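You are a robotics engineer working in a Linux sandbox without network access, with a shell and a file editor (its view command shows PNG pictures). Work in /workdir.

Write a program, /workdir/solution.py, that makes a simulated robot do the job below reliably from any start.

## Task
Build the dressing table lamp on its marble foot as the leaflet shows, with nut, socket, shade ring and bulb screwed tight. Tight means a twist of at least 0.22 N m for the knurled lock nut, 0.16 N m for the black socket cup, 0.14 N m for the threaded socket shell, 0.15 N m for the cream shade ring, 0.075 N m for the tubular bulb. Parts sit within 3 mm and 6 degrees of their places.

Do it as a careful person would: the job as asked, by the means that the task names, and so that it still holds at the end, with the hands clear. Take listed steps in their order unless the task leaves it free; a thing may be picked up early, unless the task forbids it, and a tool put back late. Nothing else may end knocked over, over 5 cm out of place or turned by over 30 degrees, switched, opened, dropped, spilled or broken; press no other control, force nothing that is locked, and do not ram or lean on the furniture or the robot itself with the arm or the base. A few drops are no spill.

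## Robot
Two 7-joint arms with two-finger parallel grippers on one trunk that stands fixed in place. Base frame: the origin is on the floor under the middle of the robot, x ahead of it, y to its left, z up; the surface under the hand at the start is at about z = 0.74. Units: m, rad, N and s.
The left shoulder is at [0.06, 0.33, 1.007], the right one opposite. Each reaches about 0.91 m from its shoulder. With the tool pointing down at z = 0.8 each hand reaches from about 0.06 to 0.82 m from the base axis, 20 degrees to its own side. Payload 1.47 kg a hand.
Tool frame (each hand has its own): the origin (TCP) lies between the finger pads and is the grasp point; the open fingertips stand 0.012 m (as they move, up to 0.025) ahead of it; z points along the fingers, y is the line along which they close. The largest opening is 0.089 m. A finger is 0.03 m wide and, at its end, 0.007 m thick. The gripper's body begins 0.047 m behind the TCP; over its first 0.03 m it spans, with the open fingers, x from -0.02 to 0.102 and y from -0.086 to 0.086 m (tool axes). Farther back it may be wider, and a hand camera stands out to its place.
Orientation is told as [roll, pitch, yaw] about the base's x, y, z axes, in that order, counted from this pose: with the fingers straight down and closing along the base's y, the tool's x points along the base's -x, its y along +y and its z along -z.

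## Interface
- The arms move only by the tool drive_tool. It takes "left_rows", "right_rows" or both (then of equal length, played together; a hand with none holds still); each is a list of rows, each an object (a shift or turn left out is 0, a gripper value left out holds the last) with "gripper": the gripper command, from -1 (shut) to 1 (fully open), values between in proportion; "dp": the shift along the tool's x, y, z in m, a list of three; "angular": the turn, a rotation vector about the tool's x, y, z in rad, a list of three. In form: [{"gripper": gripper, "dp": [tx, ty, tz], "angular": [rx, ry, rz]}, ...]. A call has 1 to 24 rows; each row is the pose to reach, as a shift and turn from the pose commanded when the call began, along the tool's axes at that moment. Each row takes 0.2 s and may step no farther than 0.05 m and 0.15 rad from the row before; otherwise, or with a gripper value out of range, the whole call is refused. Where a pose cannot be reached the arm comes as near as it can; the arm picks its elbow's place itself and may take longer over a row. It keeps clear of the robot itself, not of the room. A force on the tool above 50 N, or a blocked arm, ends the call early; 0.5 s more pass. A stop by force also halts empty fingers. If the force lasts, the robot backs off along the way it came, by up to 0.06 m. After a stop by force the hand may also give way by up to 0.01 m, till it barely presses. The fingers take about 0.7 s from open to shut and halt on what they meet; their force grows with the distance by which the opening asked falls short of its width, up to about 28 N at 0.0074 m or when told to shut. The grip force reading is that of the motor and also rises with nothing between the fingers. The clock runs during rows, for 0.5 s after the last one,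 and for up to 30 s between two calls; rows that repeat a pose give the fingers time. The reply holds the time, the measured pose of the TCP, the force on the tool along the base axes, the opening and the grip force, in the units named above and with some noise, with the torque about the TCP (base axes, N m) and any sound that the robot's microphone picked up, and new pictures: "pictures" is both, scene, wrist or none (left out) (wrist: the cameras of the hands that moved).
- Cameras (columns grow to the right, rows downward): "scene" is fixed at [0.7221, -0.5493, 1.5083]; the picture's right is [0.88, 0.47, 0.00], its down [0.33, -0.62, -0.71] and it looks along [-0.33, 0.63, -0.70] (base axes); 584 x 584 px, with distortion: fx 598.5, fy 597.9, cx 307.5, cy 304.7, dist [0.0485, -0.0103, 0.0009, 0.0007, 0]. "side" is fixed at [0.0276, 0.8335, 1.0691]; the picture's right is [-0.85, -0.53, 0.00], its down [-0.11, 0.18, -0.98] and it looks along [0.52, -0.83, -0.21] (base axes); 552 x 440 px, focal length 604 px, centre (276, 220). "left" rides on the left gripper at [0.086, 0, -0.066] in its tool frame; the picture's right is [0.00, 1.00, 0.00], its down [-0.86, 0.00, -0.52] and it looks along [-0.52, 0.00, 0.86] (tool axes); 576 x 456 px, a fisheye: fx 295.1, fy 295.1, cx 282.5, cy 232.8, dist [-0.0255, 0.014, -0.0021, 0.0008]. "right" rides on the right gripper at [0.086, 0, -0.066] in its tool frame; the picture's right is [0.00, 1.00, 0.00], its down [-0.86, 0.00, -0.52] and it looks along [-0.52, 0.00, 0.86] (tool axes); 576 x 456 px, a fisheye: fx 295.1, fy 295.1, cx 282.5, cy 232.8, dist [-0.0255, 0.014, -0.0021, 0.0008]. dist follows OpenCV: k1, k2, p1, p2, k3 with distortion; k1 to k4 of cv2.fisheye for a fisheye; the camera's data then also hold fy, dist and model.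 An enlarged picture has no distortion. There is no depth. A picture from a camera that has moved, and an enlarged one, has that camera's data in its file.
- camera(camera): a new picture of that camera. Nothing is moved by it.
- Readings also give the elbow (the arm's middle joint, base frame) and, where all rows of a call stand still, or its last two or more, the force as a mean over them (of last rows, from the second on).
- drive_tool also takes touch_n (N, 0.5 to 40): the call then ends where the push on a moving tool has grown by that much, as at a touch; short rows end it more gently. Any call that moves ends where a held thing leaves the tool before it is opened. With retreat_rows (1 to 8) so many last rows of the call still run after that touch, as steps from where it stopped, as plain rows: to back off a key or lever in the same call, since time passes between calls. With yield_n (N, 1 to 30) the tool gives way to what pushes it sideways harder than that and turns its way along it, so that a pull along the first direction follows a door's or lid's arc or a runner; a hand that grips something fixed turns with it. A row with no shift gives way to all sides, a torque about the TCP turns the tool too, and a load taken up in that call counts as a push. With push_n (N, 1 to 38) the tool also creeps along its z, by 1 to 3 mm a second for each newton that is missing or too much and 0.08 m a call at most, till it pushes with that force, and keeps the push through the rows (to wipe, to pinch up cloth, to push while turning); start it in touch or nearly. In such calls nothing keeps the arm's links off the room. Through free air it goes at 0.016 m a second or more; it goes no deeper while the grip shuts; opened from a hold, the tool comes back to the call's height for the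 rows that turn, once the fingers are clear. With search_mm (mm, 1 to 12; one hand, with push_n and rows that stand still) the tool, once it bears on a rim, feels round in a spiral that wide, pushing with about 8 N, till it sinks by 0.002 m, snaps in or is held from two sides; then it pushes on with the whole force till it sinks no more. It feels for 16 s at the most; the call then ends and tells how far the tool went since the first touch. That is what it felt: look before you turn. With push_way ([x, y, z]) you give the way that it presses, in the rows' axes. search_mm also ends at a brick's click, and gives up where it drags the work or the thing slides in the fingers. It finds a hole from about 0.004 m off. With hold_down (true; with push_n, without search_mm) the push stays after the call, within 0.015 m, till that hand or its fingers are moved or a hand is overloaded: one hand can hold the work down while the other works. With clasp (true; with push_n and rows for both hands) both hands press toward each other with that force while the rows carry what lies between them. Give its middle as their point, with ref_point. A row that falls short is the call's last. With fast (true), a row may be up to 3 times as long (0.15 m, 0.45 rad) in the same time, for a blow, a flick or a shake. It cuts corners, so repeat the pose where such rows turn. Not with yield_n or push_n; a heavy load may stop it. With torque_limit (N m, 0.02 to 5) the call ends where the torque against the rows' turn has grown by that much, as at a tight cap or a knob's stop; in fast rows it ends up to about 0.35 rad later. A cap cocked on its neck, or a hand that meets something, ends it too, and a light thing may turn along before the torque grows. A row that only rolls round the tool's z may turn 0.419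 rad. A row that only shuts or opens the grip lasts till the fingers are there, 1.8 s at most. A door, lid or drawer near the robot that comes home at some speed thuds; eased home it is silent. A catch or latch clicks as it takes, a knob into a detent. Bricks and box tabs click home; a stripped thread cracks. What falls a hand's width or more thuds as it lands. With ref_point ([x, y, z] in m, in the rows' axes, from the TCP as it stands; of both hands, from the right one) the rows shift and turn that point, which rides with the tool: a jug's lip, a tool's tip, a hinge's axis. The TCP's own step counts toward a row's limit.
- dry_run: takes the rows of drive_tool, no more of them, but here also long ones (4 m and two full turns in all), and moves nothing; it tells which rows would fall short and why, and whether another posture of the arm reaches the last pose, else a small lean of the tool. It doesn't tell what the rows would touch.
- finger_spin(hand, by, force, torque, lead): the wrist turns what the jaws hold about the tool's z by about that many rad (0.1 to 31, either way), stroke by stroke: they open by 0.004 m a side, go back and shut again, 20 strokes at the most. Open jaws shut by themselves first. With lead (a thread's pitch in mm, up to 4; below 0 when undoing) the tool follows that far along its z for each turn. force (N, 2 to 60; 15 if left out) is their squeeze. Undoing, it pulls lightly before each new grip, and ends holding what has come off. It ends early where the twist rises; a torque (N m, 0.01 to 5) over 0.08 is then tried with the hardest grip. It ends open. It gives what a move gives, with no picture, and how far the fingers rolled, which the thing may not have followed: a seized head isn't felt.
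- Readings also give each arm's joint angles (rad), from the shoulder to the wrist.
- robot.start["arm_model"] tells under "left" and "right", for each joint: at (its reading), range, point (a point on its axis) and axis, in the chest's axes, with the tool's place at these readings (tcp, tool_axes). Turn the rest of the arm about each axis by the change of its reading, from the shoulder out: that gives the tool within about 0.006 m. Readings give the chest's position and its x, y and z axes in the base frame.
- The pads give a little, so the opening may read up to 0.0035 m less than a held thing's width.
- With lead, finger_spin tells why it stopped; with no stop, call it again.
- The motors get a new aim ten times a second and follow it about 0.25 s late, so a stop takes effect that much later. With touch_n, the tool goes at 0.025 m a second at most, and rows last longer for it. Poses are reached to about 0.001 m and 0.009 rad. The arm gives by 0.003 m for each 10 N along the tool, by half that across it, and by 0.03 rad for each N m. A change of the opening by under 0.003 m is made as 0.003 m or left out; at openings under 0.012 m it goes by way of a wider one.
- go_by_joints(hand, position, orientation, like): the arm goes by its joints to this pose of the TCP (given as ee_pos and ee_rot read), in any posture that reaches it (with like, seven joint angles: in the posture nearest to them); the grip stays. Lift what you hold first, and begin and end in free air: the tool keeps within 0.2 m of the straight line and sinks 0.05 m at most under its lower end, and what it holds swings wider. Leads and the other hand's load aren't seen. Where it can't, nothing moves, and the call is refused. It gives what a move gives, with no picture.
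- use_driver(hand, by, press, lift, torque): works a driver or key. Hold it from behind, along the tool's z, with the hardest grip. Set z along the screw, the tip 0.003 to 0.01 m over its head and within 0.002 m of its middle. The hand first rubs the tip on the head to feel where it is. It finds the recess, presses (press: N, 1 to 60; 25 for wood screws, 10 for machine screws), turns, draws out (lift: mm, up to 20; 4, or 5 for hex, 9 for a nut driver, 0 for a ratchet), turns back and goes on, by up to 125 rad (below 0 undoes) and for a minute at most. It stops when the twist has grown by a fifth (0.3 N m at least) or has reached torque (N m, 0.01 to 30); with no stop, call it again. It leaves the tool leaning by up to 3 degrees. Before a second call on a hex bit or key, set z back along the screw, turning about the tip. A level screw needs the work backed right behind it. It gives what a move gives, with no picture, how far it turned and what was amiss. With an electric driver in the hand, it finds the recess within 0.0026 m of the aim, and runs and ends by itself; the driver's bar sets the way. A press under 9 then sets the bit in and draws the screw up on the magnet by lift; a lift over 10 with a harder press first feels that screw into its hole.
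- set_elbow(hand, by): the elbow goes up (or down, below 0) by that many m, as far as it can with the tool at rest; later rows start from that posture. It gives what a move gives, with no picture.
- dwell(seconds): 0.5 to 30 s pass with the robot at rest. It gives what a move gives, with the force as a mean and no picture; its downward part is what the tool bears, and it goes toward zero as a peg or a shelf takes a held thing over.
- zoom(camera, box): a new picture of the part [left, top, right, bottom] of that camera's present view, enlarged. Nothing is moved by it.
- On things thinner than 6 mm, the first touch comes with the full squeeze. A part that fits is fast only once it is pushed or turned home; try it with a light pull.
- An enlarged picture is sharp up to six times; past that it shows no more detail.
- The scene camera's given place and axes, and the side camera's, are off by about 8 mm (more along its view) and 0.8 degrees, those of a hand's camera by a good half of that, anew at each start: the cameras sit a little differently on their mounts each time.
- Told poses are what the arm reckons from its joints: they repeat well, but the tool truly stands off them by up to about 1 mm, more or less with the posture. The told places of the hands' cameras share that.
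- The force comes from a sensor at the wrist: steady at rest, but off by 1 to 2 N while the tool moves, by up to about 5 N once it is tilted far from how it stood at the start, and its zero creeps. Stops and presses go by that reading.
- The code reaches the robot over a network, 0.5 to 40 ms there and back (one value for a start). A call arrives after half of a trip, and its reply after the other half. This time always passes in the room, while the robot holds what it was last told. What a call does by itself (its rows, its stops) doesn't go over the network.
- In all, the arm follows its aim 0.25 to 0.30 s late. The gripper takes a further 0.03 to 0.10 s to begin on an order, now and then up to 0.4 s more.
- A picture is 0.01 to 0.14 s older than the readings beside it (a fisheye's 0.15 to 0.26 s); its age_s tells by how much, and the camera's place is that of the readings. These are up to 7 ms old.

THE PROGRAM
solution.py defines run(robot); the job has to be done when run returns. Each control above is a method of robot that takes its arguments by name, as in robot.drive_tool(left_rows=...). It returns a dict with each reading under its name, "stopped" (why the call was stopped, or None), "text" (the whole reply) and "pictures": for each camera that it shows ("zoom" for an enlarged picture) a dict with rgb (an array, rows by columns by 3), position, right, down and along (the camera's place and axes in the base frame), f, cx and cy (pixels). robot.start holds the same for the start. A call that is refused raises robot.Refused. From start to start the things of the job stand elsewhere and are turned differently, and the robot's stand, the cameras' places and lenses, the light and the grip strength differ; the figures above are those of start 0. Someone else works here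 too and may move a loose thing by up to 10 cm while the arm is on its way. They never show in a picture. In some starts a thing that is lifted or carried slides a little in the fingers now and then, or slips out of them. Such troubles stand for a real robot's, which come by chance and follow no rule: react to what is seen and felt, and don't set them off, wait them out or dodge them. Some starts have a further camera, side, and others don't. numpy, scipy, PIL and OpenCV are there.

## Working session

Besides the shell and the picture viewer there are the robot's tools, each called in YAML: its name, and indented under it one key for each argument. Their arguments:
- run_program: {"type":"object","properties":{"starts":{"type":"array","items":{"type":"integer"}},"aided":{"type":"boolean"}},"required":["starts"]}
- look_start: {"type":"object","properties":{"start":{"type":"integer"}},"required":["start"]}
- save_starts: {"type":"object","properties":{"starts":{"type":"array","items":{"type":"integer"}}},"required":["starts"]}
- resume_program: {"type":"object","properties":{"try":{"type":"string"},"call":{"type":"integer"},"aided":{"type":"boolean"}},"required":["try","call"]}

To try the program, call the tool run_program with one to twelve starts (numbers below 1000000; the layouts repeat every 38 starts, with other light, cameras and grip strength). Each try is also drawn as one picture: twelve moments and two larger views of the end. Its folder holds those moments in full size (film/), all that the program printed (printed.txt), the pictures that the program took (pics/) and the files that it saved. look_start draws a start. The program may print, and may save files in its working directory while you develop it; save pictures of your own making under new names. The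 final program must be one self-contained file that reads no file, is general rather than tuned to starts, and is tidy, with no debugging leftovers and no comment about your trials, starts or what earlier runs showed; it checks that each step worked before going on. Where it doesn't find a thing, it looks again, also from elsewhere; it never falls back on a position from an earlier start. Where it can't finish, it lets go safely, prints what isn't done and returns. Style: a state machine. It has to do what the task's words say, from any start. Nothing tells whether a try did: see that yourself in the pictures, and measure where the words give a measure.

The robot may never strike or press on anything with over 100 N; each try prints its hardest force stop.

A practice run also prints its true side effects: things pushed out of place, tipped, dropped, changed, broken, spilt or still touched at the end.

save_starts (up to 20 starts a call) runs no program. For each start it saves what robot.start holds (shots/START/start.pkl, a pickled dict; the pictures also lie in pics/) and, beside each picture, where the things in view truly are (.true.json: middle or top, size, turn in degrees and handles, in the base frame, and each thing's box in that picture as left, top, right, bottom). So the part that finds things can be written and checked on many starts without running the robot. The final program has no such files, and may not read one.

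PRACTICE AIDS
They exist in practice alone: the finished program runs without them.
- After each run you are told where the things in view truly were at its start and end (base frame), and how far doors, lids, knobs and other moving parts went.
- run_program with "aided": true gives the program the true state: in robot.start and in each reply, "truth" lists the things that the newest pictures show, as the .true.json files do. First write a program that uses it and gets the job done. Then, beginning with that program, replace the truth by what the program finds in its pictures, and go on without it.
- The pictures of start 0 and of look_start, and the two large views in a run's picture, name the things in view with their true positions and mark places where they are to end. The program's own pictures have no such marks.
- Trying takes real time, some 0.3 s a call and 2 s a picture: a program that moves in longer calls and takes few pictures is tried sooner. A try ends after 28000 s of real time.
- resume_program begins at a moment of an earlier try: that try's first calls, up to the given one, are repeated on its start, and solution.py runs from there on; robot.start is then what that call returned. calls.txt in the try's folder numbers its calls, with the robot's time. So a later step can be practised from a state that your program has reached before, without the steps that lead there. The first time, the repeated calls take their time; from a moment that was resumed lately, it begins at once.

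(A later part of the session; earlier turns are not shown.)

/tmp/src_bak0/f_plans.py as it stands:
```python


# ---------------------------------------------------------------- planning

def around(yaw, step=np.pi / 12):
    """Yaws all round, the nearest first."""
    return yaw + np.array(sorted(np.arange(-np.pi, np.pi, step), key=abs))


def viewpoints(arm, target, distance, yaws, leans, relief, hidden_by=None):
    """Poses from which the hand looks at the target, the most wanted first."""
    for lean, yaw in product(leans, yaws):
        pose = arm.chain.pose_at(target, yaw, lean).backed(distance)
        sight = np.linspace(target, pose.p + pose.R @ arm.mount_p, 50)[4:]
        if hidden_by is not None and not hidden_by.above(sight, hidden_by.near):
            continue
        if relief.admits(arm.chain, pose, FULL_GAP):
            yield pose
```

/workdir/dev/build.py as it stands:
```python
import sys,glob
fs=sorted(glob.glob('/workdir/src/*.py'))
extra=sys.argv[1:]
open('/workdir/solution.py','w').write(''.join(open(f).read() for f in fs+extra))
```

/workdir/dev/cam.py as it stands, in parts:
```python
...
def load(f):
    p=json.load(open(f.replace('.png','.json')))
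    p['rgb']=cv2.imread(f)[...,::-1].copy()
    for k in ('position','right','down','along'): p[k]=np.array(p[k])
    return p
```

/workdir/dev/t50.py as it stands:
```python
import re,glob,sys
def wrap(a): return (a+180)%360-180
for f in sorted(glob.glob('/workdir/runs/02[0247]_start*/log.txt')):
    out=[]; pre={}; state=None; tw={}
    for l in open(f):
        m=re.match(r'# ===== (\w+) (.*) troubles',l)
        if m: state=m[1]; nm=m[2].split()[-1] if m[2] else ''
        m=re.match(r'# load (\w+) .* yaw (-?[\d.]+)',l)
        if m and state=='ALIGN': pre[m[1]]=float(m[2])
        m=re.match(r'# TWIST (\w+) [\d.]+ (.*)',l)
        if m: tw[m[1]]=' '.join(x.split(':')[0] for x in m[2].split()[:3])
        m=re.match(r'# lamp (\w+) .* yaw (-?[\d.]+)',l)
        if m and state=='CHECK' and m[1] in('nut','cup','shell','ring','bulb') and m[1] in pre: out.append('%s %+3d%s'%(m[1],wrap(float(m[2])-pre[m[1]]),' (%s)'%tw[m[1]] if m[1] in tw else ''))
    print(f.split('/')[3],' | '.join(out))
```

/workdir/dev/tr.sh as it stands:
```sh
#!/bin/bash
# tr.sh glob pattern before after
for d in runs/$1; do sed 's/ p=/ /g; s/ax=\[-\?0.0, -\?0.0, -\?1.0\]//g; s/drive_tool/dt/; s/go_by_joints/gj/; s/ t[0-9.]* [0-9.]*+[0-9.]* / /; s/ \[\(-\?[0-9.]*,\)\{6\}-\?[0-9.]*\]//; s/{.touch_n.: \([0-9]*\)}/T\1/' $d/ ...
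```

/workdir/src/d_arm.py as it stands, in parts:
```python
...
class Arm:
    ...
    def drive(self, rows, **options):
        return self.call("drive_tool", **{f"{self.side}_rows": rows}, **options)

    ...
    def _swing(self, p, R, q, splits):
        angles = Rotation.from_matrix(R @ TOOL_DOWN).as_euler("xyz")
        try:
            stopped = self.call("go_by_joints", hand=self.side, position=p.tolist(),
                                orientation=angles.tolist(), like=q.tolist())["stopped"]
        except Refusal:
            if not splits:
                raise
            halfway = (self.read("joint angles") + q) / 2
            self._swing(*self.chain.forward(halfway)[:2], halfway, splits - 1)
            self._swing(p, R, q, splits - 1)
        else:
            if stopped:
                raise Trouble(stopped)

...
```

View /workdir/runs/028_start228/film.png

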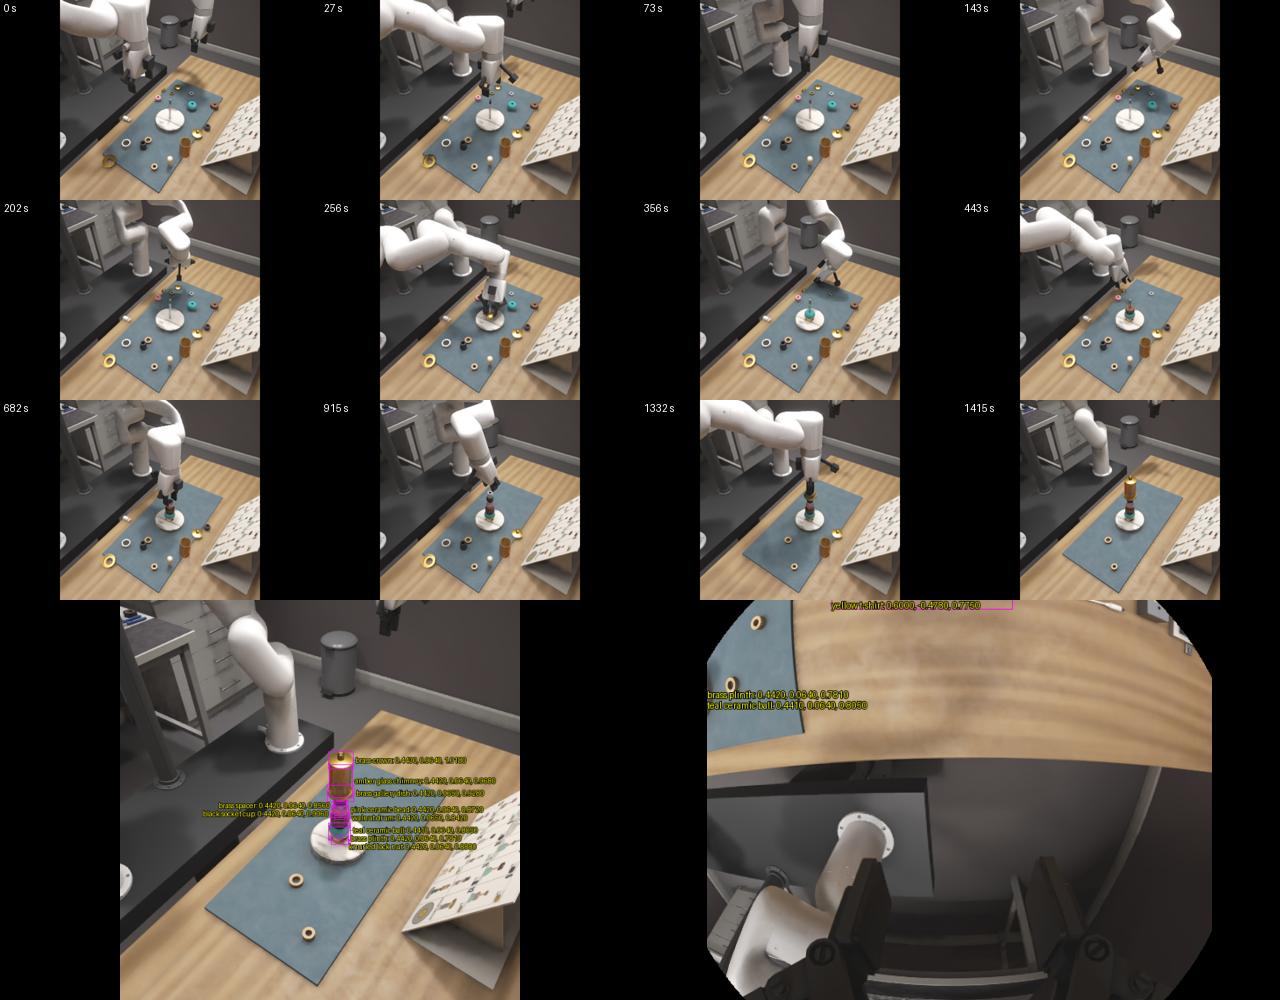

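```bash
cd /workdir; grep "^#" runs/024_start114/log.txt | grep -v "found\|missing" | awk '/APPROACH brass plinth/{f=1} /teal ball troubles/{f=0} f' | cut -c1-210 | head -30; ls runs/028_start228/pics | head -150 | tr '\n' ' ' | cut -c1-1500; echo; awk '{print $1,$2,$4}' runs/028_start228/calls.txt | sed -n 85,215p | sed 's/drive_tool/d/; s/go_by_joints/g/; s/zoom/Z/; s/camera/C/' | awk '{printf "%s%s ", $3, (NR%10==0?"["$1"@"$2"]":"")}'
```

```text
# ===== APPROACH brass plinth troubles 0
# grasp left [0.3503 0.3059 0.7783] [3.1432 0.64   0.    ] firm 0.8 open 58
# examine plinth p=[343.8, 305.9, 755.0] ax=[0.0, 0.0, 1.0] m=0.72 -> plinth p=[343.8, 306.0, 755.0] ax=[0.0, 0.0, 1.0] m=0.82 ERR [0.8, 1.0, -0.0] tilt 0/0 yaw -90.0
# ===== PICK brass plinth troubles 0
# ===== ALIGN brass plinth troubles 0
# load plinth p=[8.8, -0.0, 22.0] ax=[-0.597, 0.0, -0.802] m=0.00 -> plinth p=[8.9, -1.0, 21.9] ax=[-0.596, 0.009, -0.803] m=0.85 ERR [1.2, 1.0, 0.1] tilt 0/0 yaw -90.0
# lamp end p=[444.2, 66.2, 891.0] ax=[0.0, 0.0, 1.0] m=0.00 -> end p=[443.9, 66.1, 891.0] ax=[0.0, -0.0, 1.0] m=0.88 
# ===== PUT_ON brass plinth troubles 0
# ===== CHECK brass plinth troubles 0
# lamp plinth p=[443.9, 65.0, 781.0] ax=[0.0, 0.0, 1.0] m=0.85 -> plinth p=[443.6, 66.2, 781.0] ax=[-0.0, -0.0, 1.0] m=0.75 ERR [0.6, 1.2, -0.0] tilt 0/0 yaw -90.0
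000_left.json 000_left.png 000_right.json 000_right.png 000_scene.json 000_scene.png 000_side.json 000_side.png 010_right.json 010_right.png 011_zoom.json 011_zoom.png 015_zoom.json 015_zoom.png 018_zoom.json 018_zoom.png 022_zoom.json 022_zoom.png 025_zoom.json 025_zoom.png 029_zoom.json 029_zoom.png 032_zoom.json 032_zoom.png 040_zoom.json 040_zoom.png 043_zoom.json 043_zoom.png 047_zoom.json 047_zoom.png 050_zoom.json 050_zoom.png 054_zoom.json 054_zoom.png 057_zoom.json 057_zoom.png 062_left.json 062_left.png 063_zoom.json 063_zoom.png 064_zoom.json 064_zoom.png 065_zoom.json 065_zoom.png 066_zoom.json 066_zoom.png 067_zoom.json 067_zoom.png 068_zoom.json 068_zoom.png 069_zoom.json 069_zoom.png 070_zoom.json 070_zoom.png 071_zoom.json 071_zoom.png 072_zoom.json 072_zoom.png 073_zoom.json 073_zoom.png 074_zoom.json 074_zoom.png 075_zoom.json 075_zoom.png 076_zoom.json 076_zoom.png 077_zoom.json 077_zoom.png 078_zoom.json 078_zoom.png 079_zoom.json 079_zoom.png 080_zoom.json 080_zoom.png 081_zoom.json 081_zoom.png 087_right.json 087_right.png 088_zoom.json 088_zoom.png 089_zoom.json 089_zoom.png 091_zoom.json 091_zoom.png 092_zoom.json 092_zoom.png 093_zoom.json 093_zoom.png 094_zoom.json 094_zoom.png 095_zoom.json 095_zoom.png 102_zoom.json 102_zoom.png 107_zoom.json 107_zoom.png 112_zoom.json 112_zoom.png 117_zoom.json 117_zoom.png 122_zoom.json 122_zoom.png 127_zoom.json 127_zoom.png 132_zoom.json 132_zoom.png 137_zoom.json 137_zoom.png 141_zoom.json 141_zoom.png 146_zoo

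d g d d Z d g d Z d[94@150.5] g d Z d g d Z d g d[104@169.2] Z d d g d Z d g d Z[114@184.6] d g d Z d g d Z d g[124@205.3] d Z d d g d g d d Z[134@222.0] d d d d d g g d Z Z[144@237.4] d Z Z d d d d d d d[154@262.3] d Z d g d g d d Z d[164@279.1] d d d d g d Z Z d d[174@298.3] d d d d d d d Z d g[184@322.2] d d Z d d d d d g d[194@338.2] Z g d Z d d d d d Z[204@350.9] d d d d d g d Z Z d[214@364.3] Z 
```

```bash
cd /workdir; python3 - <<'EOF'
import cv2,numpy as np,json
ns=[102,107,112,117,122,127,132,137,141,146]
ims=[]
for n in ns:
    im=cv2.resize(cv2.imread('runs/028_start228/pics/%03d_zoom.png'%n),(256,256)); j=json.load(open('runs/028_start228/pics/%03d_zoom.json'%n))
    cv2.putText(im,str(n),(4,18),0,.6,(0,0,255),2); ims.append(im); print(n,np.round(j['position'],4),np.round(j['along'],3))
cv2.imwrite('/tmp/m.png',np.vstack([np.hstack(ims[:5]),np.hstack(ims[5:])]))
EOF
cat src/g_look.py | sed -n 28,101p
```

```text
102 [0.452  0.3061 0.8104] [-0.926 -0.001 -0.377]
107 [0.3486 0.3351 0.9124] [-0.133 -0.484 -0.865]
112 [0.3436 0.196  0.8099] [-0.002  0.926 -0.376]
117 [0.3491 0.3355 0.9128] [-0.134 -0.481 -0.866]
122 [0.3443 0.1964 0.81  ] [-0.002  0.926 -0.377]
127 [0.3493 0.3352 0.912 ] [-0.132 -0.485 -0.864]
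132 [0.4025 0.2117 0.8104] [-0.466  0.8   -0.379]
137 [0.3493 0.3347 0.9124] [-0.132 -0.483 -0.866]
141 [0.4013 0.2118 0.8103] [-0.462  0.802 -0.378]
146 [0.3492 0.3358 0.9121] [-0.133 -0.484 -0.865]
    arm.mount_error -= roll * (roll[3:] @ arm.mount_error[3:]) / 2
    return foot


def examine(arm, thing, bench):
    """What really lies where the thing is thought to be, if anything."""
    view = arm.zoom(thing.p, thing.shape.size + 0.022)
    others = bench.apart_from(thing) + bench.lamp
    alike = {step.shape for step in LEAFLET} | set(STANDS)
    found = (recognise(view, thing.p, [thing.shape], ANY_WAY, bench.ground, others, 0.015)
             + recognise(view, thing.p, alike, STANDING, bench.ground, others, 0.015))
    best = max(found, key=lambda seen: seen.match + 0.04 * seen.is_flat
               + 0.08 * (seen.shape is thing.shape))
    return best if best.match > 0.45 else None


def search_foot(arm, shape, bench):
    """The thing of that shape that lies on the lamp's foot, as a list of one or none."""
    points = [bench.on_lamp(FOOT_Z + 0.01) + 0.042 * heading(yaw) for yaw in around(0, np.pi / 3)]
    found = [thing for point in points for thing in recognise(
        arm.zoom(point, shape.size + 0.035), point, [shape], ANY_WAY, bench.ground, bench.lamp)]
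    return sorted((thing for thing in found if thing.match > 0.55
                   and 0.015 < np.linalg.norm((thing.p - bench.foot.p)[:2]) < 0.075),
                  key=lambda thing: -thing.match)[:1]


def slips(thing, view, pose):
    """The likeliest places to which a thing has slid and swung between the pads."""
    pads = pose.p + pose.R[:, 2] * (tip_reach(thing.shape.width) - 0.012)
    places = []
    for pivot in np.linspace(-1.2, 1.2, 17):
        swung = thing.moved(0, pose.R[:, 1] * pivot)
        axis, aside = swung.R[:, 2], np.cross(pose.R[:, 1], swung.R[:, 2])
        places += [replace(swung, p=pads + along * axis + across * aside)
                   for along in np.linspace(-0.55, 0.55, 11) * thing.shape.height
                   for across in np.linspace(-0.014, 0.014, 5)]
    return sorted(places, key=lambda place: -EdgeTrace(place, view, 0.005).match(0.002))[:12]


def measure_load(arm):
    """Where the held thing sits in the hand: about where it was taken, unless it has slid."""
    pose = arm.pose
    expected = arm.load.carried(pose)
    view = arm.zoom(expected.p, expected.shape.size + 0.012)
    expected = fit(expected, [view], 0.002, (0.002, 0.001, 0.0002) + (0.002,) * 3, pose.R)
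    expected = best_spin(expected, [view])
    spin = pose.R.T @ expected.axis * 0.1
    firm = fit(expected, [view], 0.002, np.r_[0.003, 0.001, 0.0002, np.abs(spin) + 0.002], pose.R)
    slid = [expected.moved(-UP * sag, pose.R[:, 1] * pivot)
            for sag, pivot in product((0, 0.004, 0.008), (-0.12, 0, 0.12))]
    if firm.match < 0.45:
        slid += slips(expected, view, pose)
    loose = max((fit(thing, [view], 0.004, (0.01, 0.001, 0.01, 0.1, 0.3, 0.3), pose.R)
                 for thing in slid), key=lambda thing: thing.match)
    best = loose if loose.match > max(firm.match + 0.06, 0.4) else firm
    if best.shape.symmetric and best.R[:, 2] @ pose.R[:, 2] > 0.3:
        best = best.moved(0, best.R[:, 0] * np.pi)
    return best.seen_from(pose)


def measure_lamp(arm, thing, lamp):
    """Where a part of the lamp is, on the footing that it stands level at its height."""
    view = arm.zoom(thing.p, thing.shape.size + 0.012)
    others = [other for other in lamp[1:] if other.shape is not thing.shape]
    others += [arm.load.carried(arm.pose)] if arm.load else []
    slack = (0.005, 0.005, 1e-5, 1e-5, 1e-5, 0.1)
    ahead = unit((thing.p - view.p) * (1, 1, 0))
    fits = [fit(thing.moved(by * ahead), [view], reach, slack, others=others)
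            for by, reach in ((0, 0.004), (0, 0.002), (-0.002, 0.002), (0.002, 0.002))]
    if max(seen.match for seen in fits) < 0.72:
        fits += [fit(thing.moved(0.005 * heading(yaw)), [view], 0.004, slack, others=others)
                 for yaw in around(0, np.pi / 3)]
    thing = best_spin(max(fits, key=lambda seen: seen.match), [view], others)
    return fit(thing, [view], 0.002, slack, others=others)
```

View /tmp/m.png

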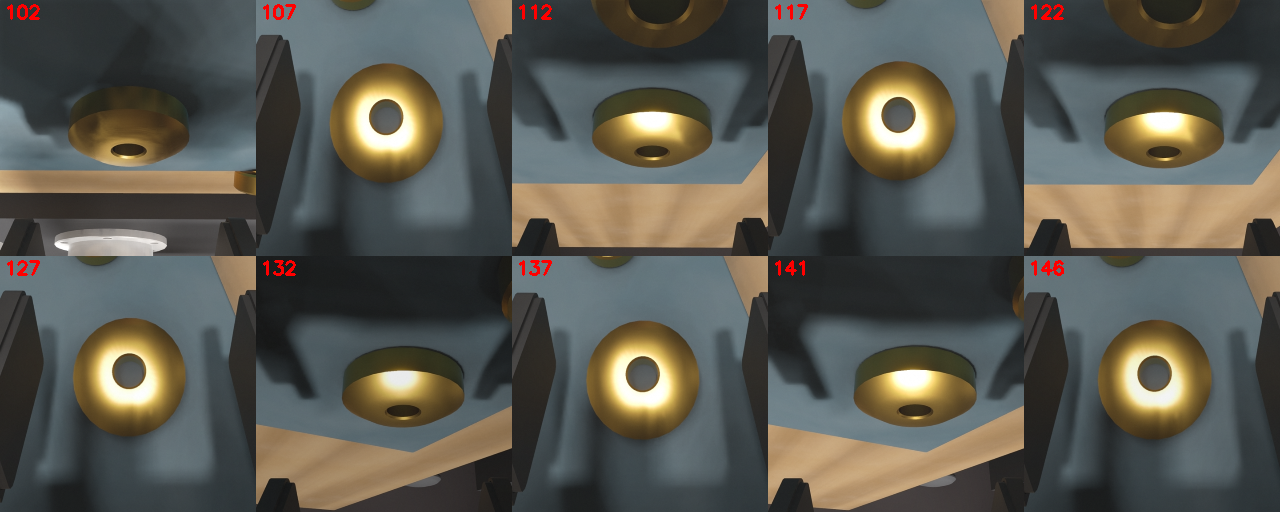

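```bash
cd /workdir
python3 dev/build.py dev/trace.py
```

```text
(no output)
```

run_program:
  starts: [228,233,234,256]
  aided: true

```text
start 228: the program ran to its end; ended at 1285 s after 499 calls; force stops 0; side effects: none; picture: runs/029_start228/film.png
truly, at the start (base frame, m): brass plinth middle [0.343, 0.305, 0.755], turned -90.0 degrees; teal ceramic ball middle [0.489, 0.205, 0.767], turned 116.0 degrees; brass spacer middle [0.342, 0.243, 0.754], turned 88.0 degrees; walnut drum middle [0.582, 0.282, 0.758], turned 157.0 degrees; brass spacer middle [0.287, 0.239, 0.751], turned -28.0 degrees; pink ceramic bead middle [0.305, 0.161, 0.76], turned 177.0 degrees; porcelain core middle [0.255, -0.038, 0.751], turned -87.0 degrees; brass gallery dish middle [0.347, -0.254, 0.752], turned -149.0 degrees; amber glass chimney middle [0.59, -0.048, 0.791], turned -172.0 degrees; brass crown middle [0.59, 0.072, 0.763], turned 180.0 degrees; knurled lock nut middle [0.436, 0.299, 0.754], turned -92.0 degrees; black socket cup middle [0.612, 0.133, 0.752], turned -84.0 degrees; threaded socket shell middle [0.425, -0.122, 0.767], turned -90.0 degrees; cream shade ring middle [0.354, -0.154, 0.758], turned 175.0 degrees; tubular bulb middle [0.57, -0.133, 0.783], turned -132.0 degrees; marble lamp foot middle [0.443, 0.065, 0.825], turned -90.0 degrees
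truly, at the end (base frame, m): brass plinth middle [0.442, 0.064, 0.781], turned -90.0 degrees; teal ceramic ball middle [0.442, 0.064, 0.805], turned 116.0 degrees; brass spacer middle [0.442, 0.064, 0.828], turned 88.0 degrees; walnut drum middle [0.443, 0.064, 0.842], turned 159.0 degrees; brass spacer middle [0.442, 0.064, 0.856], turned -64.0 degrees; pink ceramic bead middle [0.442, 0.065, 0.872], turned 180.0 degrees; porcelain core middle [0.442, 0.065, 0.925], turned -89.0 degrees; brass gallery dish middle [0.442, 0.065, 0.928], turned -162.0 degrees; amber glass chimney middle [0.442, 0.065, 0.968], turned -173.0 degrees; brass crown middle [0.443, 0.065, 1.018], turned 180.0 degrees; knurled lock nut middle [0.442, 0.065, 0.888], turned -108.0 degrees; black socket cup middle [0.442, 0.065, 0.906], turned -84.0 degrees; threaded socket shell middle [0.442, 0.065, 0.931], turned -88.0 degrees; cream shade ring middle [0.442, 0.065, 0.935], turned 156.0 degrees; tubular bulb middle [0.442, 0.065, 0.964], turned -142.0 degrees; yellow t-shirt middle [0.6, -0.478, 0.775], its own corners (two of the hem, then the upper outer ends) [[0.573, -0.436, 0.741], [0.61, -0.476, 0.741], [0.573, -0.591, 0.741], [0.564, -0.508, 0.741]], the middle of its top edge [0.579, -0.51, 0.798], 16% lying open
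Trouble: the lock nut is not to be seen in its place.
The lamp is built.

start 233: the program ran to its end; ended at 1441 s after 604 calls; force stops 0; side effects: none; picture: runs/029_start233/film.png
truly, at the start (base frame, m): brass plinth middle [0.239, 0.249, 0.754], turned 4.0 degrees; teal ceramic ball middle [0.56, 0.145, 0.763], turned 48.0 degrees; brass spacer middle [0.267, 0.019, 0.754], turned 168.0 degrees; walnut drum middle [0.548, 0.015, 0.757], turned -107.0 degrees; brass spacer middle [0.552, 0.216, 0.75], turned 60.0 degrees; pink ceramic bead middle [0.335, 0.203, 0.76], turned 145.0 degrees; porcelain core middle [0.534, -0.135, 0.769], turned 46.0 degrees; brass gallery dish middle [0.31, -0.208, 0.754], turned -179.0 degrees; amber glass chimney middle [0.611, -0.079, 0.764], turned 82.0 degrees; brass crown middle [0.466, 0.169, 0.763], turned -169.0 degrees; knurled lock nut middle [0.278, 0.109, 0.754], turned 170.0 degrees; black socket cup middle [0.275, -0.081, 0.761], turned -111.0 degrees; threaded socket shell middle [0.429, -0.165, 0.767], turned 134.0 degrees; cream shade ring middle [0.555, -0.222, 0.755], turned 76.0 degrees; tubular bulb middle [0.557, -0.276, 0.774], turned 12.0 degrees; marble lamp foot middle [0.393, 0.015, 0.825], turned -90.0 degrees
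truly, at the end (base frame, m): brass plinth middle [0.393, 0.015, 0.781], turned -39.0 degrees; teal ceramic ball middle [0.393, 0.015, 0.805], turned -66.0 degrees; brass spacer middle [0.393, 0.015, 0.828], turned -38.0 degrees; walnut drum middle [0.394, 0.015, 0.842], turned -53.0 degrees; brass spacer middle [0.393, 0.015, 0.856], turned 52.0 degrees; pink ceramic bead middle [0.394, 0.015, 0.872], turned 144.0 degrees; porcelain core middle [0.393, 0.015, 0.925], turned 71.0 degrees; brass gallery dish middle [0.393, 0.016, 0.928], turned 178.0 degrees; amber glass chimney middle [0.394, 0.015, 0.968], turned 50.0 degrees; brass crown middle [0.393, 0.015, 1.018], turned -90.0 degrees; knurled lock nut middle [0.393, 0.015, 0.888], turned 145.0 degrees; black socket cup middle [0.393, 0.015, 0.906], turned -104.0 degrees; threaded socket shell middle [0.393, 0.015, 0.931], turned 138.0 degrees; cream shade ring middle [0.393, 0.015, 0.935], turned 98.0 degrees; tubular bulb middle [0.393, 0.015, 0.964], turned 14.0 degrees; yellow t-shirt middle [0.55, -0.528, 0.775], its own corners (two of the hem, then the upper outer ends) [[0.524, -0.486, 0.741], [0.561, -0.525, 0.741], [0.523, -0.641, 0.741], [0.514, -0.558, 0.741]], the middle of its top edge [0.529, -0.56, 0.798], 16% lying open
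Trouble: the right arm fell short.
Trouble: the brass plinth is not where it was.
Trouble: the fingers missed the brass spacer.
Trouble: the brass spacer is not where it was.
Trouble: the brass crown has slipped out of the fingers.
The lamp is built.

start 234: the program ran to its end; ended at 1415 s after 577 calls; force stops 0; side effects: none; picture: runs/029_start234/film.png
truly, at the start (base frame, m): brass plinth middle [0.255, 0.047, 0.755], turned 138.0 degrees; teal ceramic ball middle [0.531, 0.052, 0.767], turned 153.0 degrees; brass spacer middle [0.318, 0.039, 0.754], turned 77.0 degrees; walnut drum middle [0.282, 0.128, 0.758], turned 174.0 degrees; brass spacer middle [0.391, 0.133, 0.754], turned -49.0 degrees; pink ceramic bead middle [0.443, 0.092, 0.76], turned -14.0 degrees; porcelain core middle [0.27, -0.184, 0.769], turned 75.0 degrees; brass gallery dish middle [0.311, -0.347, 0.754], turned 88.0 degrees; amber glass chimney middle [0.542, -0.171, 0.791], turned -177.0 degrees; brass crown middle [0.508, -0.055, 0.763], turned -90.0 degrees; knurled lock nut middle [0.254, -0.046, 0.754], turned -47.0 degrees; black socket cup middle [0.189, -0.109, 0.752], turned 29.0 degrees; threaded socket shell middle [0.518, -0.435, 0.754], turned 171.0 degrees; cream shade ring middle [0.503, -0.244, 0.758], turned 107.0 degrees; tubular bulb middle [0.426, -0.337, 0.783], turned -149.0 degrees; marble lamp foot middle [0.393, -0.085, 0.825], turned -90.0 degrees
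truly, at the end (base frame, m): brass plinth middle [0.393, -0.085, 0.781], turned 137.0 degrees; teal ceramic ball middle [0.393, -0.085, 0.805], turned -124.0 degrees; brass spacer middle [0.394, -0.085, 0.856], turned 76.0 degrees; walnut drum middle [0.393, -0.085, 0.842], turned 173.0 degrees; brass spacer middle [0.394, -0.085, 0.828], turned -49.0 degrees; pink ceramic bead middle [0.394, -0.085, 0.872], turned -15.0 degrees; porcelain core middle [0.393, -0.085, 0.925], turned 96.0 degrees; brass gallery dish middle [0.393, -0.085, 0.928], turned 84.0 degrees; amber glass chimney middle [0.393, -0.085, 0.968], turned -177.0 degrees; brass crown middle [0.393, -0.085, 1.018], turned -90.0 degrees; knurled lock nut middle [0.393, -0.085, 0.888], turned -64.0 degrees; black socket cup middle [0.393, -0.085, 0.907], turned -79.0 degrees; threaded socket shell middle [0.393, -0.085, 0.931], turned 38.0 degrees; cream shade ring middle [0.393, -0.085, 0.935], turned 100.0 degrees; tubular bulb middle [0.393, -0.085, 0.964], turned -147.0 degrees; yellow t-shirt middle [0.55, -0.628, 0.775], its own corners (two of the hem, then the upper outer ends) [[0.524, -0.586, 0.741], [0.561, -0.625, 0.741], [0.523, -0.741, 0.741], [0.514, -0.658, 0.741]], the middle of its top edge [0.529, -0.66, 0.798], 16% lying open
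Trouble: the teal ball is not where it was.
Trouble: the fingers missed the socket shell.
Trouble: the fingers missed the socket shell.
Trouble: there is no way to take the socket shell.
Trouble: the fingers missed the socket shell.
Trouble: the socket shell is hard to come by.
The lamp is built.

start 256: the program ran to its end; ended at 1451 s after 610 calls; force stops 0; side effects: none; picture: runs/029_start256/film.png
truly, at the start (base frame, m): brass plinth middle [0.343, 0.105, 0.755], turned -90.0 degrees; teal ceramic ball middle [0.566, 0.006, 0.767], turned -143.0 degrees; brass spacer middle [0.294, -0.136, 0.754], turned -83.0 degrees; walnut drum middle [0.496, 0.104, 0.758], turned -148.0 degrees; brass spacer middle [0.296, 0.051, 0.754], turned 111.0 degrees; pink ceramic bead middle [0.404, 0.029, 0.76], turned -156.0 degrees; porcelain core middle [0.573, -0.262, 0.769], turned -83.0 degrees; brass gallery dish middle [0.314, -0.341, 0.754], turned 145.0 degrees; amber glass chimney middle [0.653, -0.173, 0.764], turned 91.0 degrees; brass crown middle [0.602, -0.083, 0.76], turned 87.0 degrees; knurled lock nut middle [0.325, -0.029, 0.754], turned -148.0 degrees; black socket cup middle [0.275, -0.238, 0.752], turned 113.0 degrees; threaded socket shell middle [0.609, -0.344, 0.758], turned -133.0 degrees; cream shade ring middle [0.426, -0.355, 0.758], turned 32.0 degrees; tubular bulb middle [0.326, -0.44, 0.783], turned -27.0 degrees; marble lamp foot middle [0.443, -0.135, 0.825], turned -90.0 degrees
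truly, at the end (base frame, m): brass plinth middle [0.442, -0.136, 0.781], turned -30.0 degrees; teal ceramic ball middle [0.443, -0.135, 0.805], turned 36.0 degrees; brass spacer middle [0.443, -0.135, 0.856], turned -84.0 degrees; walnut drum middle [0.443, -0.135, 0.842], turned -149.0 degrees; brass spacer middle [0.443, -0.135, 0.828], turned 111.0 degrees; pink ceramic bead middle [0.443, -0.135, 0.872], turned -156.0 degrees; porcelain core middle [0.443, -0.135, 0.925], turned -72.0 degrees; brass gallery dish middle [0.443, -0.135, 0.928], turned 141.0 degrees; amber glass chimney middle [0.443, -0.135, 0.968], turned 113.0 degrees; brass crown middle [0.443, -0.136, 1.018], turned 104.0 degrees; knurled lock nut middle [0.443, -0.135, 0.888], turned -164.0 degrees; black socket cup middle [0.443, -0.135, 0.906], turned 112.0 degrees; threaded socket shell middle [0.443, -0.135, 0.931], turned -129.0 degrees; cream shade ring middle [0.443, -0.135, 0.935], turned 24.0 degrees; tubular bulb middle [0.443, -0.135, 0.964], turned -25.0 degrees
Trouble: the teal ball is not where it was.
Trouble: stopped in row 5 (left hand): the held thing left the tool; the commanded pose is now the measured one.
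Trouble: the teal ball has slipped out of the fingers.
Trouble: there is no free way for the right arm.
The lamp is built.
```

```bash
cd /workdir; python3 dev/build.py; cmp solution.py data/solution_025.py && echo "plain restored"; dev/tr.sh '029_start234' 'ALIGN socket cup' 0 22 250 | cut -c6-; sed -i "s/02\[0247\]/029/" dev/t50.py; python3 dev/t50.py
```

```text
plain restored
# ===== ALIGN socket cup troubles 0
330 dt r  [0.3253,0.193,0.9667] [0.0,0.0,3.141] [0.1,0.4,-0.2] 0.032  
331 gj r  [0.3927,-0.0851,0.9745] [0.0,-0.002,3.14] [0.2,0.3,-0.5] 0.032  
332 dt r  [0.3927,-0.0843,0.9746] [0.0,0.0,3.141] [0.1,0.3,-0.2] 0.032  
# load cup [0.2, -0.0, 20.7]  m=0.00 spin=-3.6 -> cup [0.2, -0.9, 20.5] ax=[0.002, 0.0, -1.0] m=0.70 spin=-89.5 ERR [-1.1, 0.6, 0.1] tilt 0/0 yaw -89.0
# lamp end [392.9, -84.7, 891.0]  m=0.00 -> end [392.5, -84.0, 891.0]  m=0.81 
# ===== PUT_ON socket cup troubles 0
335 dt r  [0.3925,-0.0847,0.9386] [0.0,0.0,3.141] [-0.1,0.2,-0.3] 0.032  
336 dt r T8 [0.3919,-0.0849,0.9302] [0.0,0.0,3.141] [-2.0,-1.1,4.1] 0.032  
337 dt r  [0.3919,-0.085,0.9303] [0.0,0.0,3.14] [-0.2,0.2,-0.1] 0.032  
338 dt r  [0.3918,-0.085,0.9302] [0.0,0.0,3.14] [-0.1,0.2,-0.1] 0.0476  
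# ===== SCREW socket cup troubles 0
339 dt r  [0.3919,-0.085,0.9303] [0.0,0.0,3.14] [0.0,0.3,-0.1] 0.0476  
340 finger_spin r {'lead': 1.0, 'by': 21.991148575128552, 'torque': 0.1984} [0.3926,-0.0854,0.9289] [0.007,-0.002,1.037] [0.1,0.3,0.0] 0.0468  ['fingers rolled: 17.802', 'strokes: 7']
341 dt r  [0.3915,-0.0852,0.9279] [0.0,-0.005,1.037] [0.0,0.3,-0.3] 0.0468  
342 finger_spin r {'lead': 1.0, 'by': 9.42477796076938, 'torque': 0.1984} [0.3928,-0.0855,0.9289] [-0.002,0.005,-1.936] [-0.2,0.5,-0.2] 0.0472 the twist at the wrist rose to the torque asked for ['fingers rolled: 0.716', 'strokes: 2']
# ===== CHECK socket cup troubles 0
343 dt r  [0.3923,-0.0856,0.9617] [-0.002,0.005,-1.936] [0.1,0.4,-0.3] 0.0472  
# lamp cup [392.1, -84.9, 906.0]  m=0.70 spin=89.5 -> cup [392.3, -84.6, 906.0]  m=0.83 spin=99.1 ERR [-0.7, 0.4, -1.0] tilt 0/0 yaw -81.0
# ===== CHOOSE porcelain core troubles 0
# ===== APPROACH porcelain core troubles 0
# grasp left [ 0.2698 -0.1841  0.7894] [ 3.1416 -0.      0.    ] firm 8.7 open 37
345 dt r  [0.3923,-0.0854,1.0864] [-0.002,0.005,-1.936] [-0.1,0.5,-0.2] 0.0472  
029_start228 nut -10 | nut -16 | cup  +3 | shell +11 | ring -10 | bulb  -8
029_start233 nut -25 | cup  +7 | shell  +8 | ring  -7 | bulb  +2
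029_start234 nut -18 | cup  +8 | shell +14 | ring  -8 | bulb  +2
029_start256 nut -16 | cup  +1 | shell  +9 | ring  -8 | bulb  +2
```

```bash
cd /workdir; dev/tr.sh '029_start234' 'APPROACH socket shell' 0 12 200 | cut -c6- | grep -v "^[0-9]* gj\|CHOOSE\|RECOVER\|^--" | awk '!/ dt / || /T6/ || /TOUCH/' | head -56
```

```text
# ===== APPROACH socket shell troubles 0
# grasp right [ 0.5158 -0.4437  0.7718] [ 4.6697 -0.1285  0.    ] firm 8.7 open 42 down [0.3168 0.1797 0.7823] [4.2454 0.     0.    ]
# examine shell [516.2, -434.5, 755.5] ax=[-0.042, -0.991, -0.128] m=0.63 -> shell [518.5, -434.0, 755.0] ax=[-0.05, -0.991, -0.122] m=0.79 ERR [0.5, 1.0, 1.0] tilt 97/96 yaw 171.0
# ===== PICK socket shell troubles 0
375 dt r T6 [0.5182,-0.4428,0.7709] [-0.002,0.128,-1.62] [-0.2,0.1,-0.1] 0.0421  
# ===== APPROACH socket shell troubles 1
# grasp right [ 0.5182 -0.4403  0.7698] [4.6618 0.378  0.    ] firm 8.3 open 42 down [0.318  0.182  0.7805] [4.2454 0.5    0.    ]
# examine shell [518.5, -434.0, 755.0] ax=[-0.05, -0.991, -0.122] m=0.79 -> shell [518.4, -433.6, 755.4] ax=[-0.05, -0.989, -0.139] m=0.70 ERR [-0.6, 2.4, 1.4] tilt 98/96 yaw 171.0
# ===== PICK socket shell troubles 1
384 dt r T6 [0.5184,-0.44,0.7697] [-0.002,-0.361,-1.621] [0.2,1.1,0.2] 0.0421  
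# !!!!! TROUBLE the fingers missed the socket shell
# ===== APPROACH socket shell troubles 2
# !!!!! TROUBLE there is no way to take the socket shell
# ===== APPROACH socket shell troubles 3
# grasp right [ 0.5179 -0.4429  0.7716] [ 4.662  -0.1394  0.    ] firm 8.7 open 42 down [0.3168 0.1797 0.7823] [4.2454 0.     0.    ]
# examine shell [518.4, -433.6, 755.4] ax=[-0.05, -0.989, -0.139] m=0.70 -> shell [518.3, -434.6, 755.3] ax=[-0.051, -0.991, -0.122] m=0.80 ERR [-0.7, 1.4, 1.3] tilt 97/96 yaw 171.0
# ===== PICK socket shell troubles 3
394 dt r T6 [0.5184,-0.4435,0.7717] [-0.002,0.122,-1.621] [0.1,0.2,0.0] 0.0421  
# !!!!! TROUBLE the fingers missed the socket shell
# ===== APPROACH socket shell troubles 4
# grasp right [ 0.5179 -0.4409  0.7696] [4.6613 0.3774 0.    ] firm 8.4 open 42 down [0.318 0.182 0.78 ] [4.2454 0.5    0.    ]
# examine shell [518.3, -434.6, 755.3] ax=[-0.051, -0.991, -0.122] m=0.80 -> shell [517.0, -434.2, 755.5] ax=[-0.039, -0.989, -0.143] m=0.74 ERR [-1.0, 1.8, 0.5] tilt 98/97 yaw 171.0
# ===== PICK socket shell troubles 4
403 dt r T6 [0.5171,-0.4406,0.7696] [0.002,-0.358,-1.612] [0.1,1.2,0.1] 0.0421  
# ===== SET_DOWN socket shell troubles 4
# ===== APPROACH socket shell troubles 4
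# !!!!! TROUBLE the socket shell is hard to come by
# ===== APPROACH socket shell troubles 5
# grasp left [0.3117 0.1696 0.7765] [ 4.2442 -1.0021  0.    ] firm 8.5 open 42 down [0.3278 0.1817 0.7874] [2.6357 0.5    0.    ]
# examine shell [320.6, 187.3, 766.2] ax=[-0.45, -0.89, 0.069] m=0.76 -> shell [320.7, 182.7, 764.2] ax=[-0.415, -0.902, -0.115] m=0.78 ERR [0.7, -0.3, 1.2] tilt 97/96 yaw 149.0
# ===== APPROACH socket shell troubles 5
# grasp left [0.3119 0.1635 0.7788] [ 1.1394  0.6856 -0.    ] firm 7.6 open 42 down [0.3118 0.1712 0.7863] [ 4.2065 -1.      0.    ]
# examine shell [320.7, 182.7, 764.2] ax=[-0.415, -0.902, -0.115] m=0.78 -> shell [319.1, 179.4, 765.0] ax=[-0.416, -0.905, -0.091] m=0.62 ERR [-0.9, -3.6, 2.0] tilt 95/96 yaw 149.0
# ===== PICK socket shell troubles 5
428 dt l T6 [0.3107,0.1607,0.7805] [0.002,-0.663,1.14] [-0.5,0.3,2.0] 0.0425  
# ===== SET_DOWN socket shell troubles 5
# ===== APPROACH socket shell troubles 5
# grasp left [0.3237 0.1897 0.7896] [3.927 0.3   0.   ] firm 8.5 open 42
# examine shell [320.1, 186.1, 767.0]  m=0.78 -> shell [319.1, 185.4, 767.0]  m=0.72 ERR [0.1, -1.6, -0.0] tilt 0/0 yaw 17.0
# ===== PICK socket shell troubles 5
445 dt l T6 [0.3229,0.1891,0.7899] [0.0,-0.3,-2.354] [-0.5,-0.2,0.3] 0.0421  
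# ===== ALIGN socket shell troubles 5
```

```bash
cd /workdir; dev/tr.sh '029_start233' 'TROUBLE the right arm fell\|TROUBLE the fingers missed' 7 0 200 | cut -c6-;  echo; dev/tr.sh '029_start256' 'TROUBLE there is no free' 6 0 200 | cut -c6-; echo; dev/tr.sh '029_start228' 'TROUBLE the lock nut' 2 0 200 | cut -c6-
```

```text
# missing []
# ===== CHOOSE brass plinth troubles 0
# ===== APPROACH brass plinth troubles 0
# grasp right [0.2338 0.2499 0.7731] [ 6.0495 -0.1775  0.106 ] firm 4.7 open 58 down [0.4216 0.2928 0.7809] [ 4.1864 -0.25    0.    ]
87 gj r  [0.2346,0.2498,1.1114] [0.105,0.178,-0.236] [-0.1,-0.2,0.2] 0.0887  
88 dt r  [0.2341,0.2501,1.1114] [0.105,0.178,-0.236] [0.1,-0.1,0.1] 0.058  
89 dt r  [0.2335,0.2499,0.9776] [0.105,0.178,-0.236] [-0.5,-0.1,0.5] 0.058  ['right hand out of reach, approached as far as the arm can: row 4 (row 4: the arm would meet the other arm; short by 0.016 
# !!!!! TROUBLE the right arm fell short
--
188 dt l  [0.2687,0.0176,0.9592] [0.002,-0.552,2.354] [-0.2,0.3,-0.2] 0.0416  
189 dt l  [0.269,0.0175,0.8094] [0.002,-0.552,2.356] [-0.2,0.2,-0.3] 0.0416  
# examine spacer [265.9, 20.4, 754.0]  m=0.69 -> spacer [265.8, 20.9, 754.0]  m=0.90 ERR [-4.2, 16.9, 0.0] tilt 0/0 yaw 170.0
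# ===== PICK brass spacer troubles 0
191 dt l  [0.269,0.0174,0.8096] [0.002,-0.552,2.354] [-0.1,0.2,-0.1] 0.0416  
192 dt l T6 [0.269,0.0176,0.7796] [0.002,-0.552,2.354] [-0.3,0.3,-0.1] 0.0416  
193 dt l  [0.269,0.0176,0.7796] [0.002,-0.552,2.356] [-0.5,0.3,-0.2] 0.0  
# !!!!! TROUBLE the fingers missed the brass spacer

# ===== CHECK bulb troubles 0
503 dt r  [0.4426,-0.1351,1.0434] [-0.012,-0.002,1.785] [0.0,-0.5,-0.3] 0.0323  
# lamp bulb [443.4, -134.5, 964.0]  m=0.80 -> bulb [443.3, -135.1, 964.0]  m=0.79 ERR [0.3, -0.1, -0.0] tilt 0/0 yaw -25.0
# ===== CHOOSE glass chimney troubles 0
# ===== APPROACH glass chimney troubles 0
# grasp right [ 0.6336 -0.186   0.7815] [6.0424 0.4092 0.5764] firm 4.2 open 60 down [0.3429 0.0973 0.811 ] [ 4.1275 -1.1     0.    ]
# !!!!! TROUBLE there is no free way for the right arm

264 dt l  [0.4429,0.0659,0.9466] [-0.003,-0.004,0.594] [-0.3,0.1,0.8] 0.0413  
# lamp nut [439.5, 66.1, 888.0]  m=0.84 -> nut [445.4, 67.9, 888.0]  m=0.74 ERR [3.4, 2.9, 0.0] tilt 0/0 yaw -102.0
# !!!!! TROUBLE the lock nut is not to be seen in its place
```

```bash
cd /workdir; dev/tr.sh '029_start234' 'PICK socket shell' 0 4 150 | cut -c6- | grep -v "^--" | grep -A1 T6 | grep -v "T6\|^--"; grep -n "^SHELL" -A8 src/b_parts.py; grep -n "def add_grip" -B1 -A14 src/b_parts.py; grep -n "add_grip" src/*.py; echo; grep "^# cal\|^# lamp\|^# load" runs/029_start228/log.txt | sed 's/.*-> //; s/ax=[^]]*]//; s/ p=/ /' | cut -c1-150 | head -34
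```

```text
376 dt r  [0.5184,-0.4431,0.7708] [-0.002,0.122,-1.618] [-0.1,0.3,-0.2] 0.0308  
385 dt r  [0.5185,-0.4399,0.7699] [-0.002,-0.361,-1.621] [0.3,1.1,0.1] 0.0304  
395 dt r  [0.5183,-0.4436,0.7717] [0.0,0.122,-1.621] [0.1,0.2,0.0] 0.0308  
404 dt r  [0.5171,-0.4406,0.7698] [0.002,-0.358,-1.612] [0.2,1.0,0.4] 0.0257  
429 dt l  [0.3107,0.1604,0.7805] [0.002,-0.665,1.14] [0.3,0.7,3.9] 0.0261  
446 dt l  [0.3226,0.1891,0.7897] [0.0,-0.3,-2.354] [-0.6,-0.2,0.3] 0.0265  
162:SHELL = Shape("socket shell", "black", [(12.7, 0), (16, 0), (16, 10), (13.4, 10), (13.4, 35),
163-                                        (12.4, 36), (8.6, 36), (7.8, 35.2), (7.8, 33), (11.3, 33),
164-                                        (11.3, 6), (12.7, 6)], (26.4, 12, 36))
165-DISH = Shape("gallery dish", "brass", [(14.4, 0), (28, 0), (28, 10), (25.8, 10), (25.8, 3),
166-                                       (14.4, 3)], (56, 0, 10))
167-RING = Shape("shade ring", "white", bored(bevelled(19.8, 19, 0.8), 14.1), (39.5, 0, 19),
168-             symmetric=True)
169-BULB = Shape("bulb", "pearl", [(0, 0), (4.3, 0), (5.6, 2.2), (5.6, 20), (11, 29.3), (11, 58.6),
170-                               (10, 62.5), (7.5, 65.6), (4, 67.5), (0, 68)], (22, 33, 58))
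--
174:SHELL.add_grip((32, 0, 10))
175-CROWN.add_grip((50, 7, 9.5), settles=1.2)
176-WIDE_STAND = Shape("wide stand", "beech", tube(9, 16.1, 11), symmetric=True)
177-SLIM_STAND = Shape("slim stand", "beech", tube(6.5, 13, 15), symmetric=True)
178-
179-
180-@dataclass(frozen=True)
181-class Thread:
182-    """A thread's lead in m, the turns that it takes, and the twist in N m that counts as tight."""
46-
47:    def add_grip(self, grip, settles=0.0):
48-        """Gives it a twin with another band, by which to take it when it lies upside down."""
49-        self.regripped = copy(self)
50-        self.regripped._set_grip(grip, settles)
51-
52-    @staticmethod
53-    def _at(r, z, angle):
54-        return np.stack(np.broadcast_arrays(r * np.cos(angle), r * np.sin(angle), z), axis=-1)
55-
56-    def _raster(self):
57-        solid = np.zeros((int(self.height / self.CELL) + 5, int(self.radius / self.CELL) + 5),
58-                         np.uint8)
59-        cells = (self.outline + [0, self.height / 2]) / self.CELL + [0, 2]
60-        cv2.fillPoly(solid, [np.round(cells * 8).astype(np.int32)], 1, shift=3)
61-        return cv2.erode(solid, np.ones((3, 3), np.uint8)) > 0
src/b_parts.py:47:    def add_grip(self, grip, settles=0.0):
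src/b_parts.py:174:SHELL.add_grip((32, 0, 10))
src/b_parts.py:175:CROWN.add_grip((50, 7, 9.5), settles=1.2)

# cal 6 foot [442.7, 63.9, 825.5]  m=0.76 [-0.0015 -0.004   0.0099  0.0056  0.0008  0.0073] ERR [-0.3, -1.1, 0.5] tilt 0/0 yaw -90.0
# cal 6 foot [442.3, 66.6, 825.5]  m=0.66 [-0.0016  0.0047  0.0035  0.0193  0.014  -0.0111] ERR [-0.7, 1.6, 0.5] tilt 0/0 yaw -90.0
plinth [9.9, -2.3, 18.5]  m=0.88 ERR [0.3, 2.7, 2.5] tilt 1/0 yaw -90.0
end [440.6, 67.5, 891.0]  m=0.84 
plinth [9.8, -2.2, 18.4]  m=0.87 ERR [0.4, 2.3, 2.8] tilt 0/0 yaw -90.0
end [440.7, 67.5, 891.0]  m=0.83 
plinth [441.6, 67.3, 781.0]  m=0.71 ERR [-0.4, 3.3, 0.0] tilt 0/0 yaw -90.0
ball [6.1, -2.4, 14.2]  m=0.82 ERR [-0.4, 2.4, 1.6] tilt 0/0 yaw 116.0
end [440.6, 67.6, 891.0]  m=0.87 
ball [441.1, 66.7, 805.0]  m=0.63 ERR [-0.9, 2.7, 0.0] tilt 0/0 yaw 116.0
spacer [11.0, -2.2, 21.0]  m=0.91 ERR [-1.7, 3.0, 1.9] tilt 0/0 yaw 87.0
end [440.4, 67.3, 891.0]  m=0.86 
spacer [441.3, 66.7, 828.0]  m=0.69 ERR [-0.7, 2.7, 0.0] tilt 0/0 yaw 87.0
drum [-0.5, -1.9, 19.0]  m=0.76 ERR [-2.2, 2.8, -0.0] tilt 0/0 yaw 159.0
end [440.7, 67.3, 891.0]  m=0.90 
drum [441.1, 66.6, 842.0]  m=0.77 ERR [-1.9, 2.6, -0.0] tilt 0/0 yaw 159.0
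spacer [11.0, 0.8, 21.2]  m=0.86 ERR [-0.0, -1.3, 0.0] tilt 19/19 yaw -59.0
spacer [10.1, 0.4, 22.5]  m=0.88 ERR [-0.1, -0.7, 0.6] tilt 0/0 yaw -64.0
end [442.1, 64.3, 891.0]  m=0.91 
spacer [441.6, 63.8, 856.0]  m=0.74 ERR [-0.4, -1.2, -0.0] tilt 0/0 yaw -64.0
bead [0.0, 0.9, 17.2]  m=0.80 ERR [-0.0, -0.6, 0.5] tilt 0/0 yaw 177.0
end [442.1, 63.9, 891.0]  m=0.88 
bead [442.0, 63.8, 872.0]  m=0.79 ERR [-0.0, -1.2, -0.0] tilt 0/0 yaw 180.0
nut [-0.6, -2.0, 20.2]  m=0.84 ERR [-2.9, 2.8, -0.3] tilt 0/1 yaw -92.0
end [440.4, 67.2, 891.0]  m=0.83 
nut [445.4, 67.9, 888.0]  m=0.74 ERR [3.4, 2.9, 0.0] tilt 0/0 yaw -102.0
nut [443.8, 68.4, 888.1]  m=0.77 ERR [1.8, 3.4, 0.1] tilt 0/0 yaw -102.0
nut [444.5, 68.5, 888.0]  m=0.78 ERR [2.5, 3.5, -0.0] tilt 0/0 yaw -108.0
cup [7.7, -0.4, 20.2]  m=0.76 spin=-36.9 ERR [3.5, 4.4, 0.3] tilt 0/0 yaw -84.0
end [444.4, 68.1, 891.0]  m=0.81 
cup [444.1, 69.8, 906.0]  m=0.84 spin=-79.8 ERR [2.1, 4.8, 0.0] tilt 0/0 yaw -81.0
core [-6.9, -0.6, 24.0]  m=0.81 spin=98.4 ERR [1.2, 4.6, -4.0] tilt 2/1 yaw -51.0
core [1.3, -0.6, 22.8]  m=0.79 spin=-29.6 ERR [1.8, 4.4, 0.2] tilt 0/0 yaw -81.0
cup [443.4, 68.8, 906.0]  m=0.81 spin=-79.8 ERR [1.4, 3.8, 0.0] tilt 0/0 yaw -81.0
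```

```bash
cd /workdir; sed -n 1,284p src/f_plans.py | awk '/def (bands|holds|grasps|band_grasps|firmness|plan_grasp|any_grasp|side_grasps)/{print NR": "$0}'; grep -n "^def \|^class \|    def " src/f_plans.py | cut -c1-110
```

```text
93: def firmness(load):
103: def holds(shape, upright):
132: def holds_to_mount(step):
142: def holds_to_set_down(shape, lean, slant):
273: def plan_grasp(bench, arms, step, thing, shunned):
12:class Leeway:
22:def around(yaw, step=np.pi / 12):
27:def nearest_first(arms, p):
31:def viewpoints(arm, target, distance, yaws, leans, relief):
39:def uprighting(load):
44:def resting_leans(load):
51:def carrying(arm, load, middle, *attitude):
57:def square_yaws(load, socket, near):
64:def above(pose, thing):
70:def landed(pose, load):
77:def let_go(thing):
84:def fingertips(gap):
89:def tips_over_underside(load):
93:def firmness(load):
103:def holds(shape, upright):
107:    def has_room(load):
111:    def hold(x, depth):
121:def suits(step, load, slack=0.0):
132:def holds_to_mount(step):
142:def holds_to_set_down(shape, lean, slant):
149:def attitudes(thing, upright, yaw):
160:def awkwardness(attitude, yaw):
165:class Grasp:
174:class Planner:
177:    def __init__(self, bench, arms, step, thing=None, leeway=FAIR, shunned=()):
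184:    def seat_poses(self, arm, load, yaws):
193:    def grasp(self, arm, thing, attitude, loads):
208:    def reaches(self, arm, pose, load):
212:    def to_lamp(self, thing):
226:    def shifting_grasps(self, thing, slants):
243:    def set_down_pose(self, arm, load, lean):
256:    def to_mat(self, thing, slants):
264:    def to_stand(self, thing):
268:    def to_lie(self, thing):
273:def plan_grasp(bench, arms, step, thing, shunned):
```

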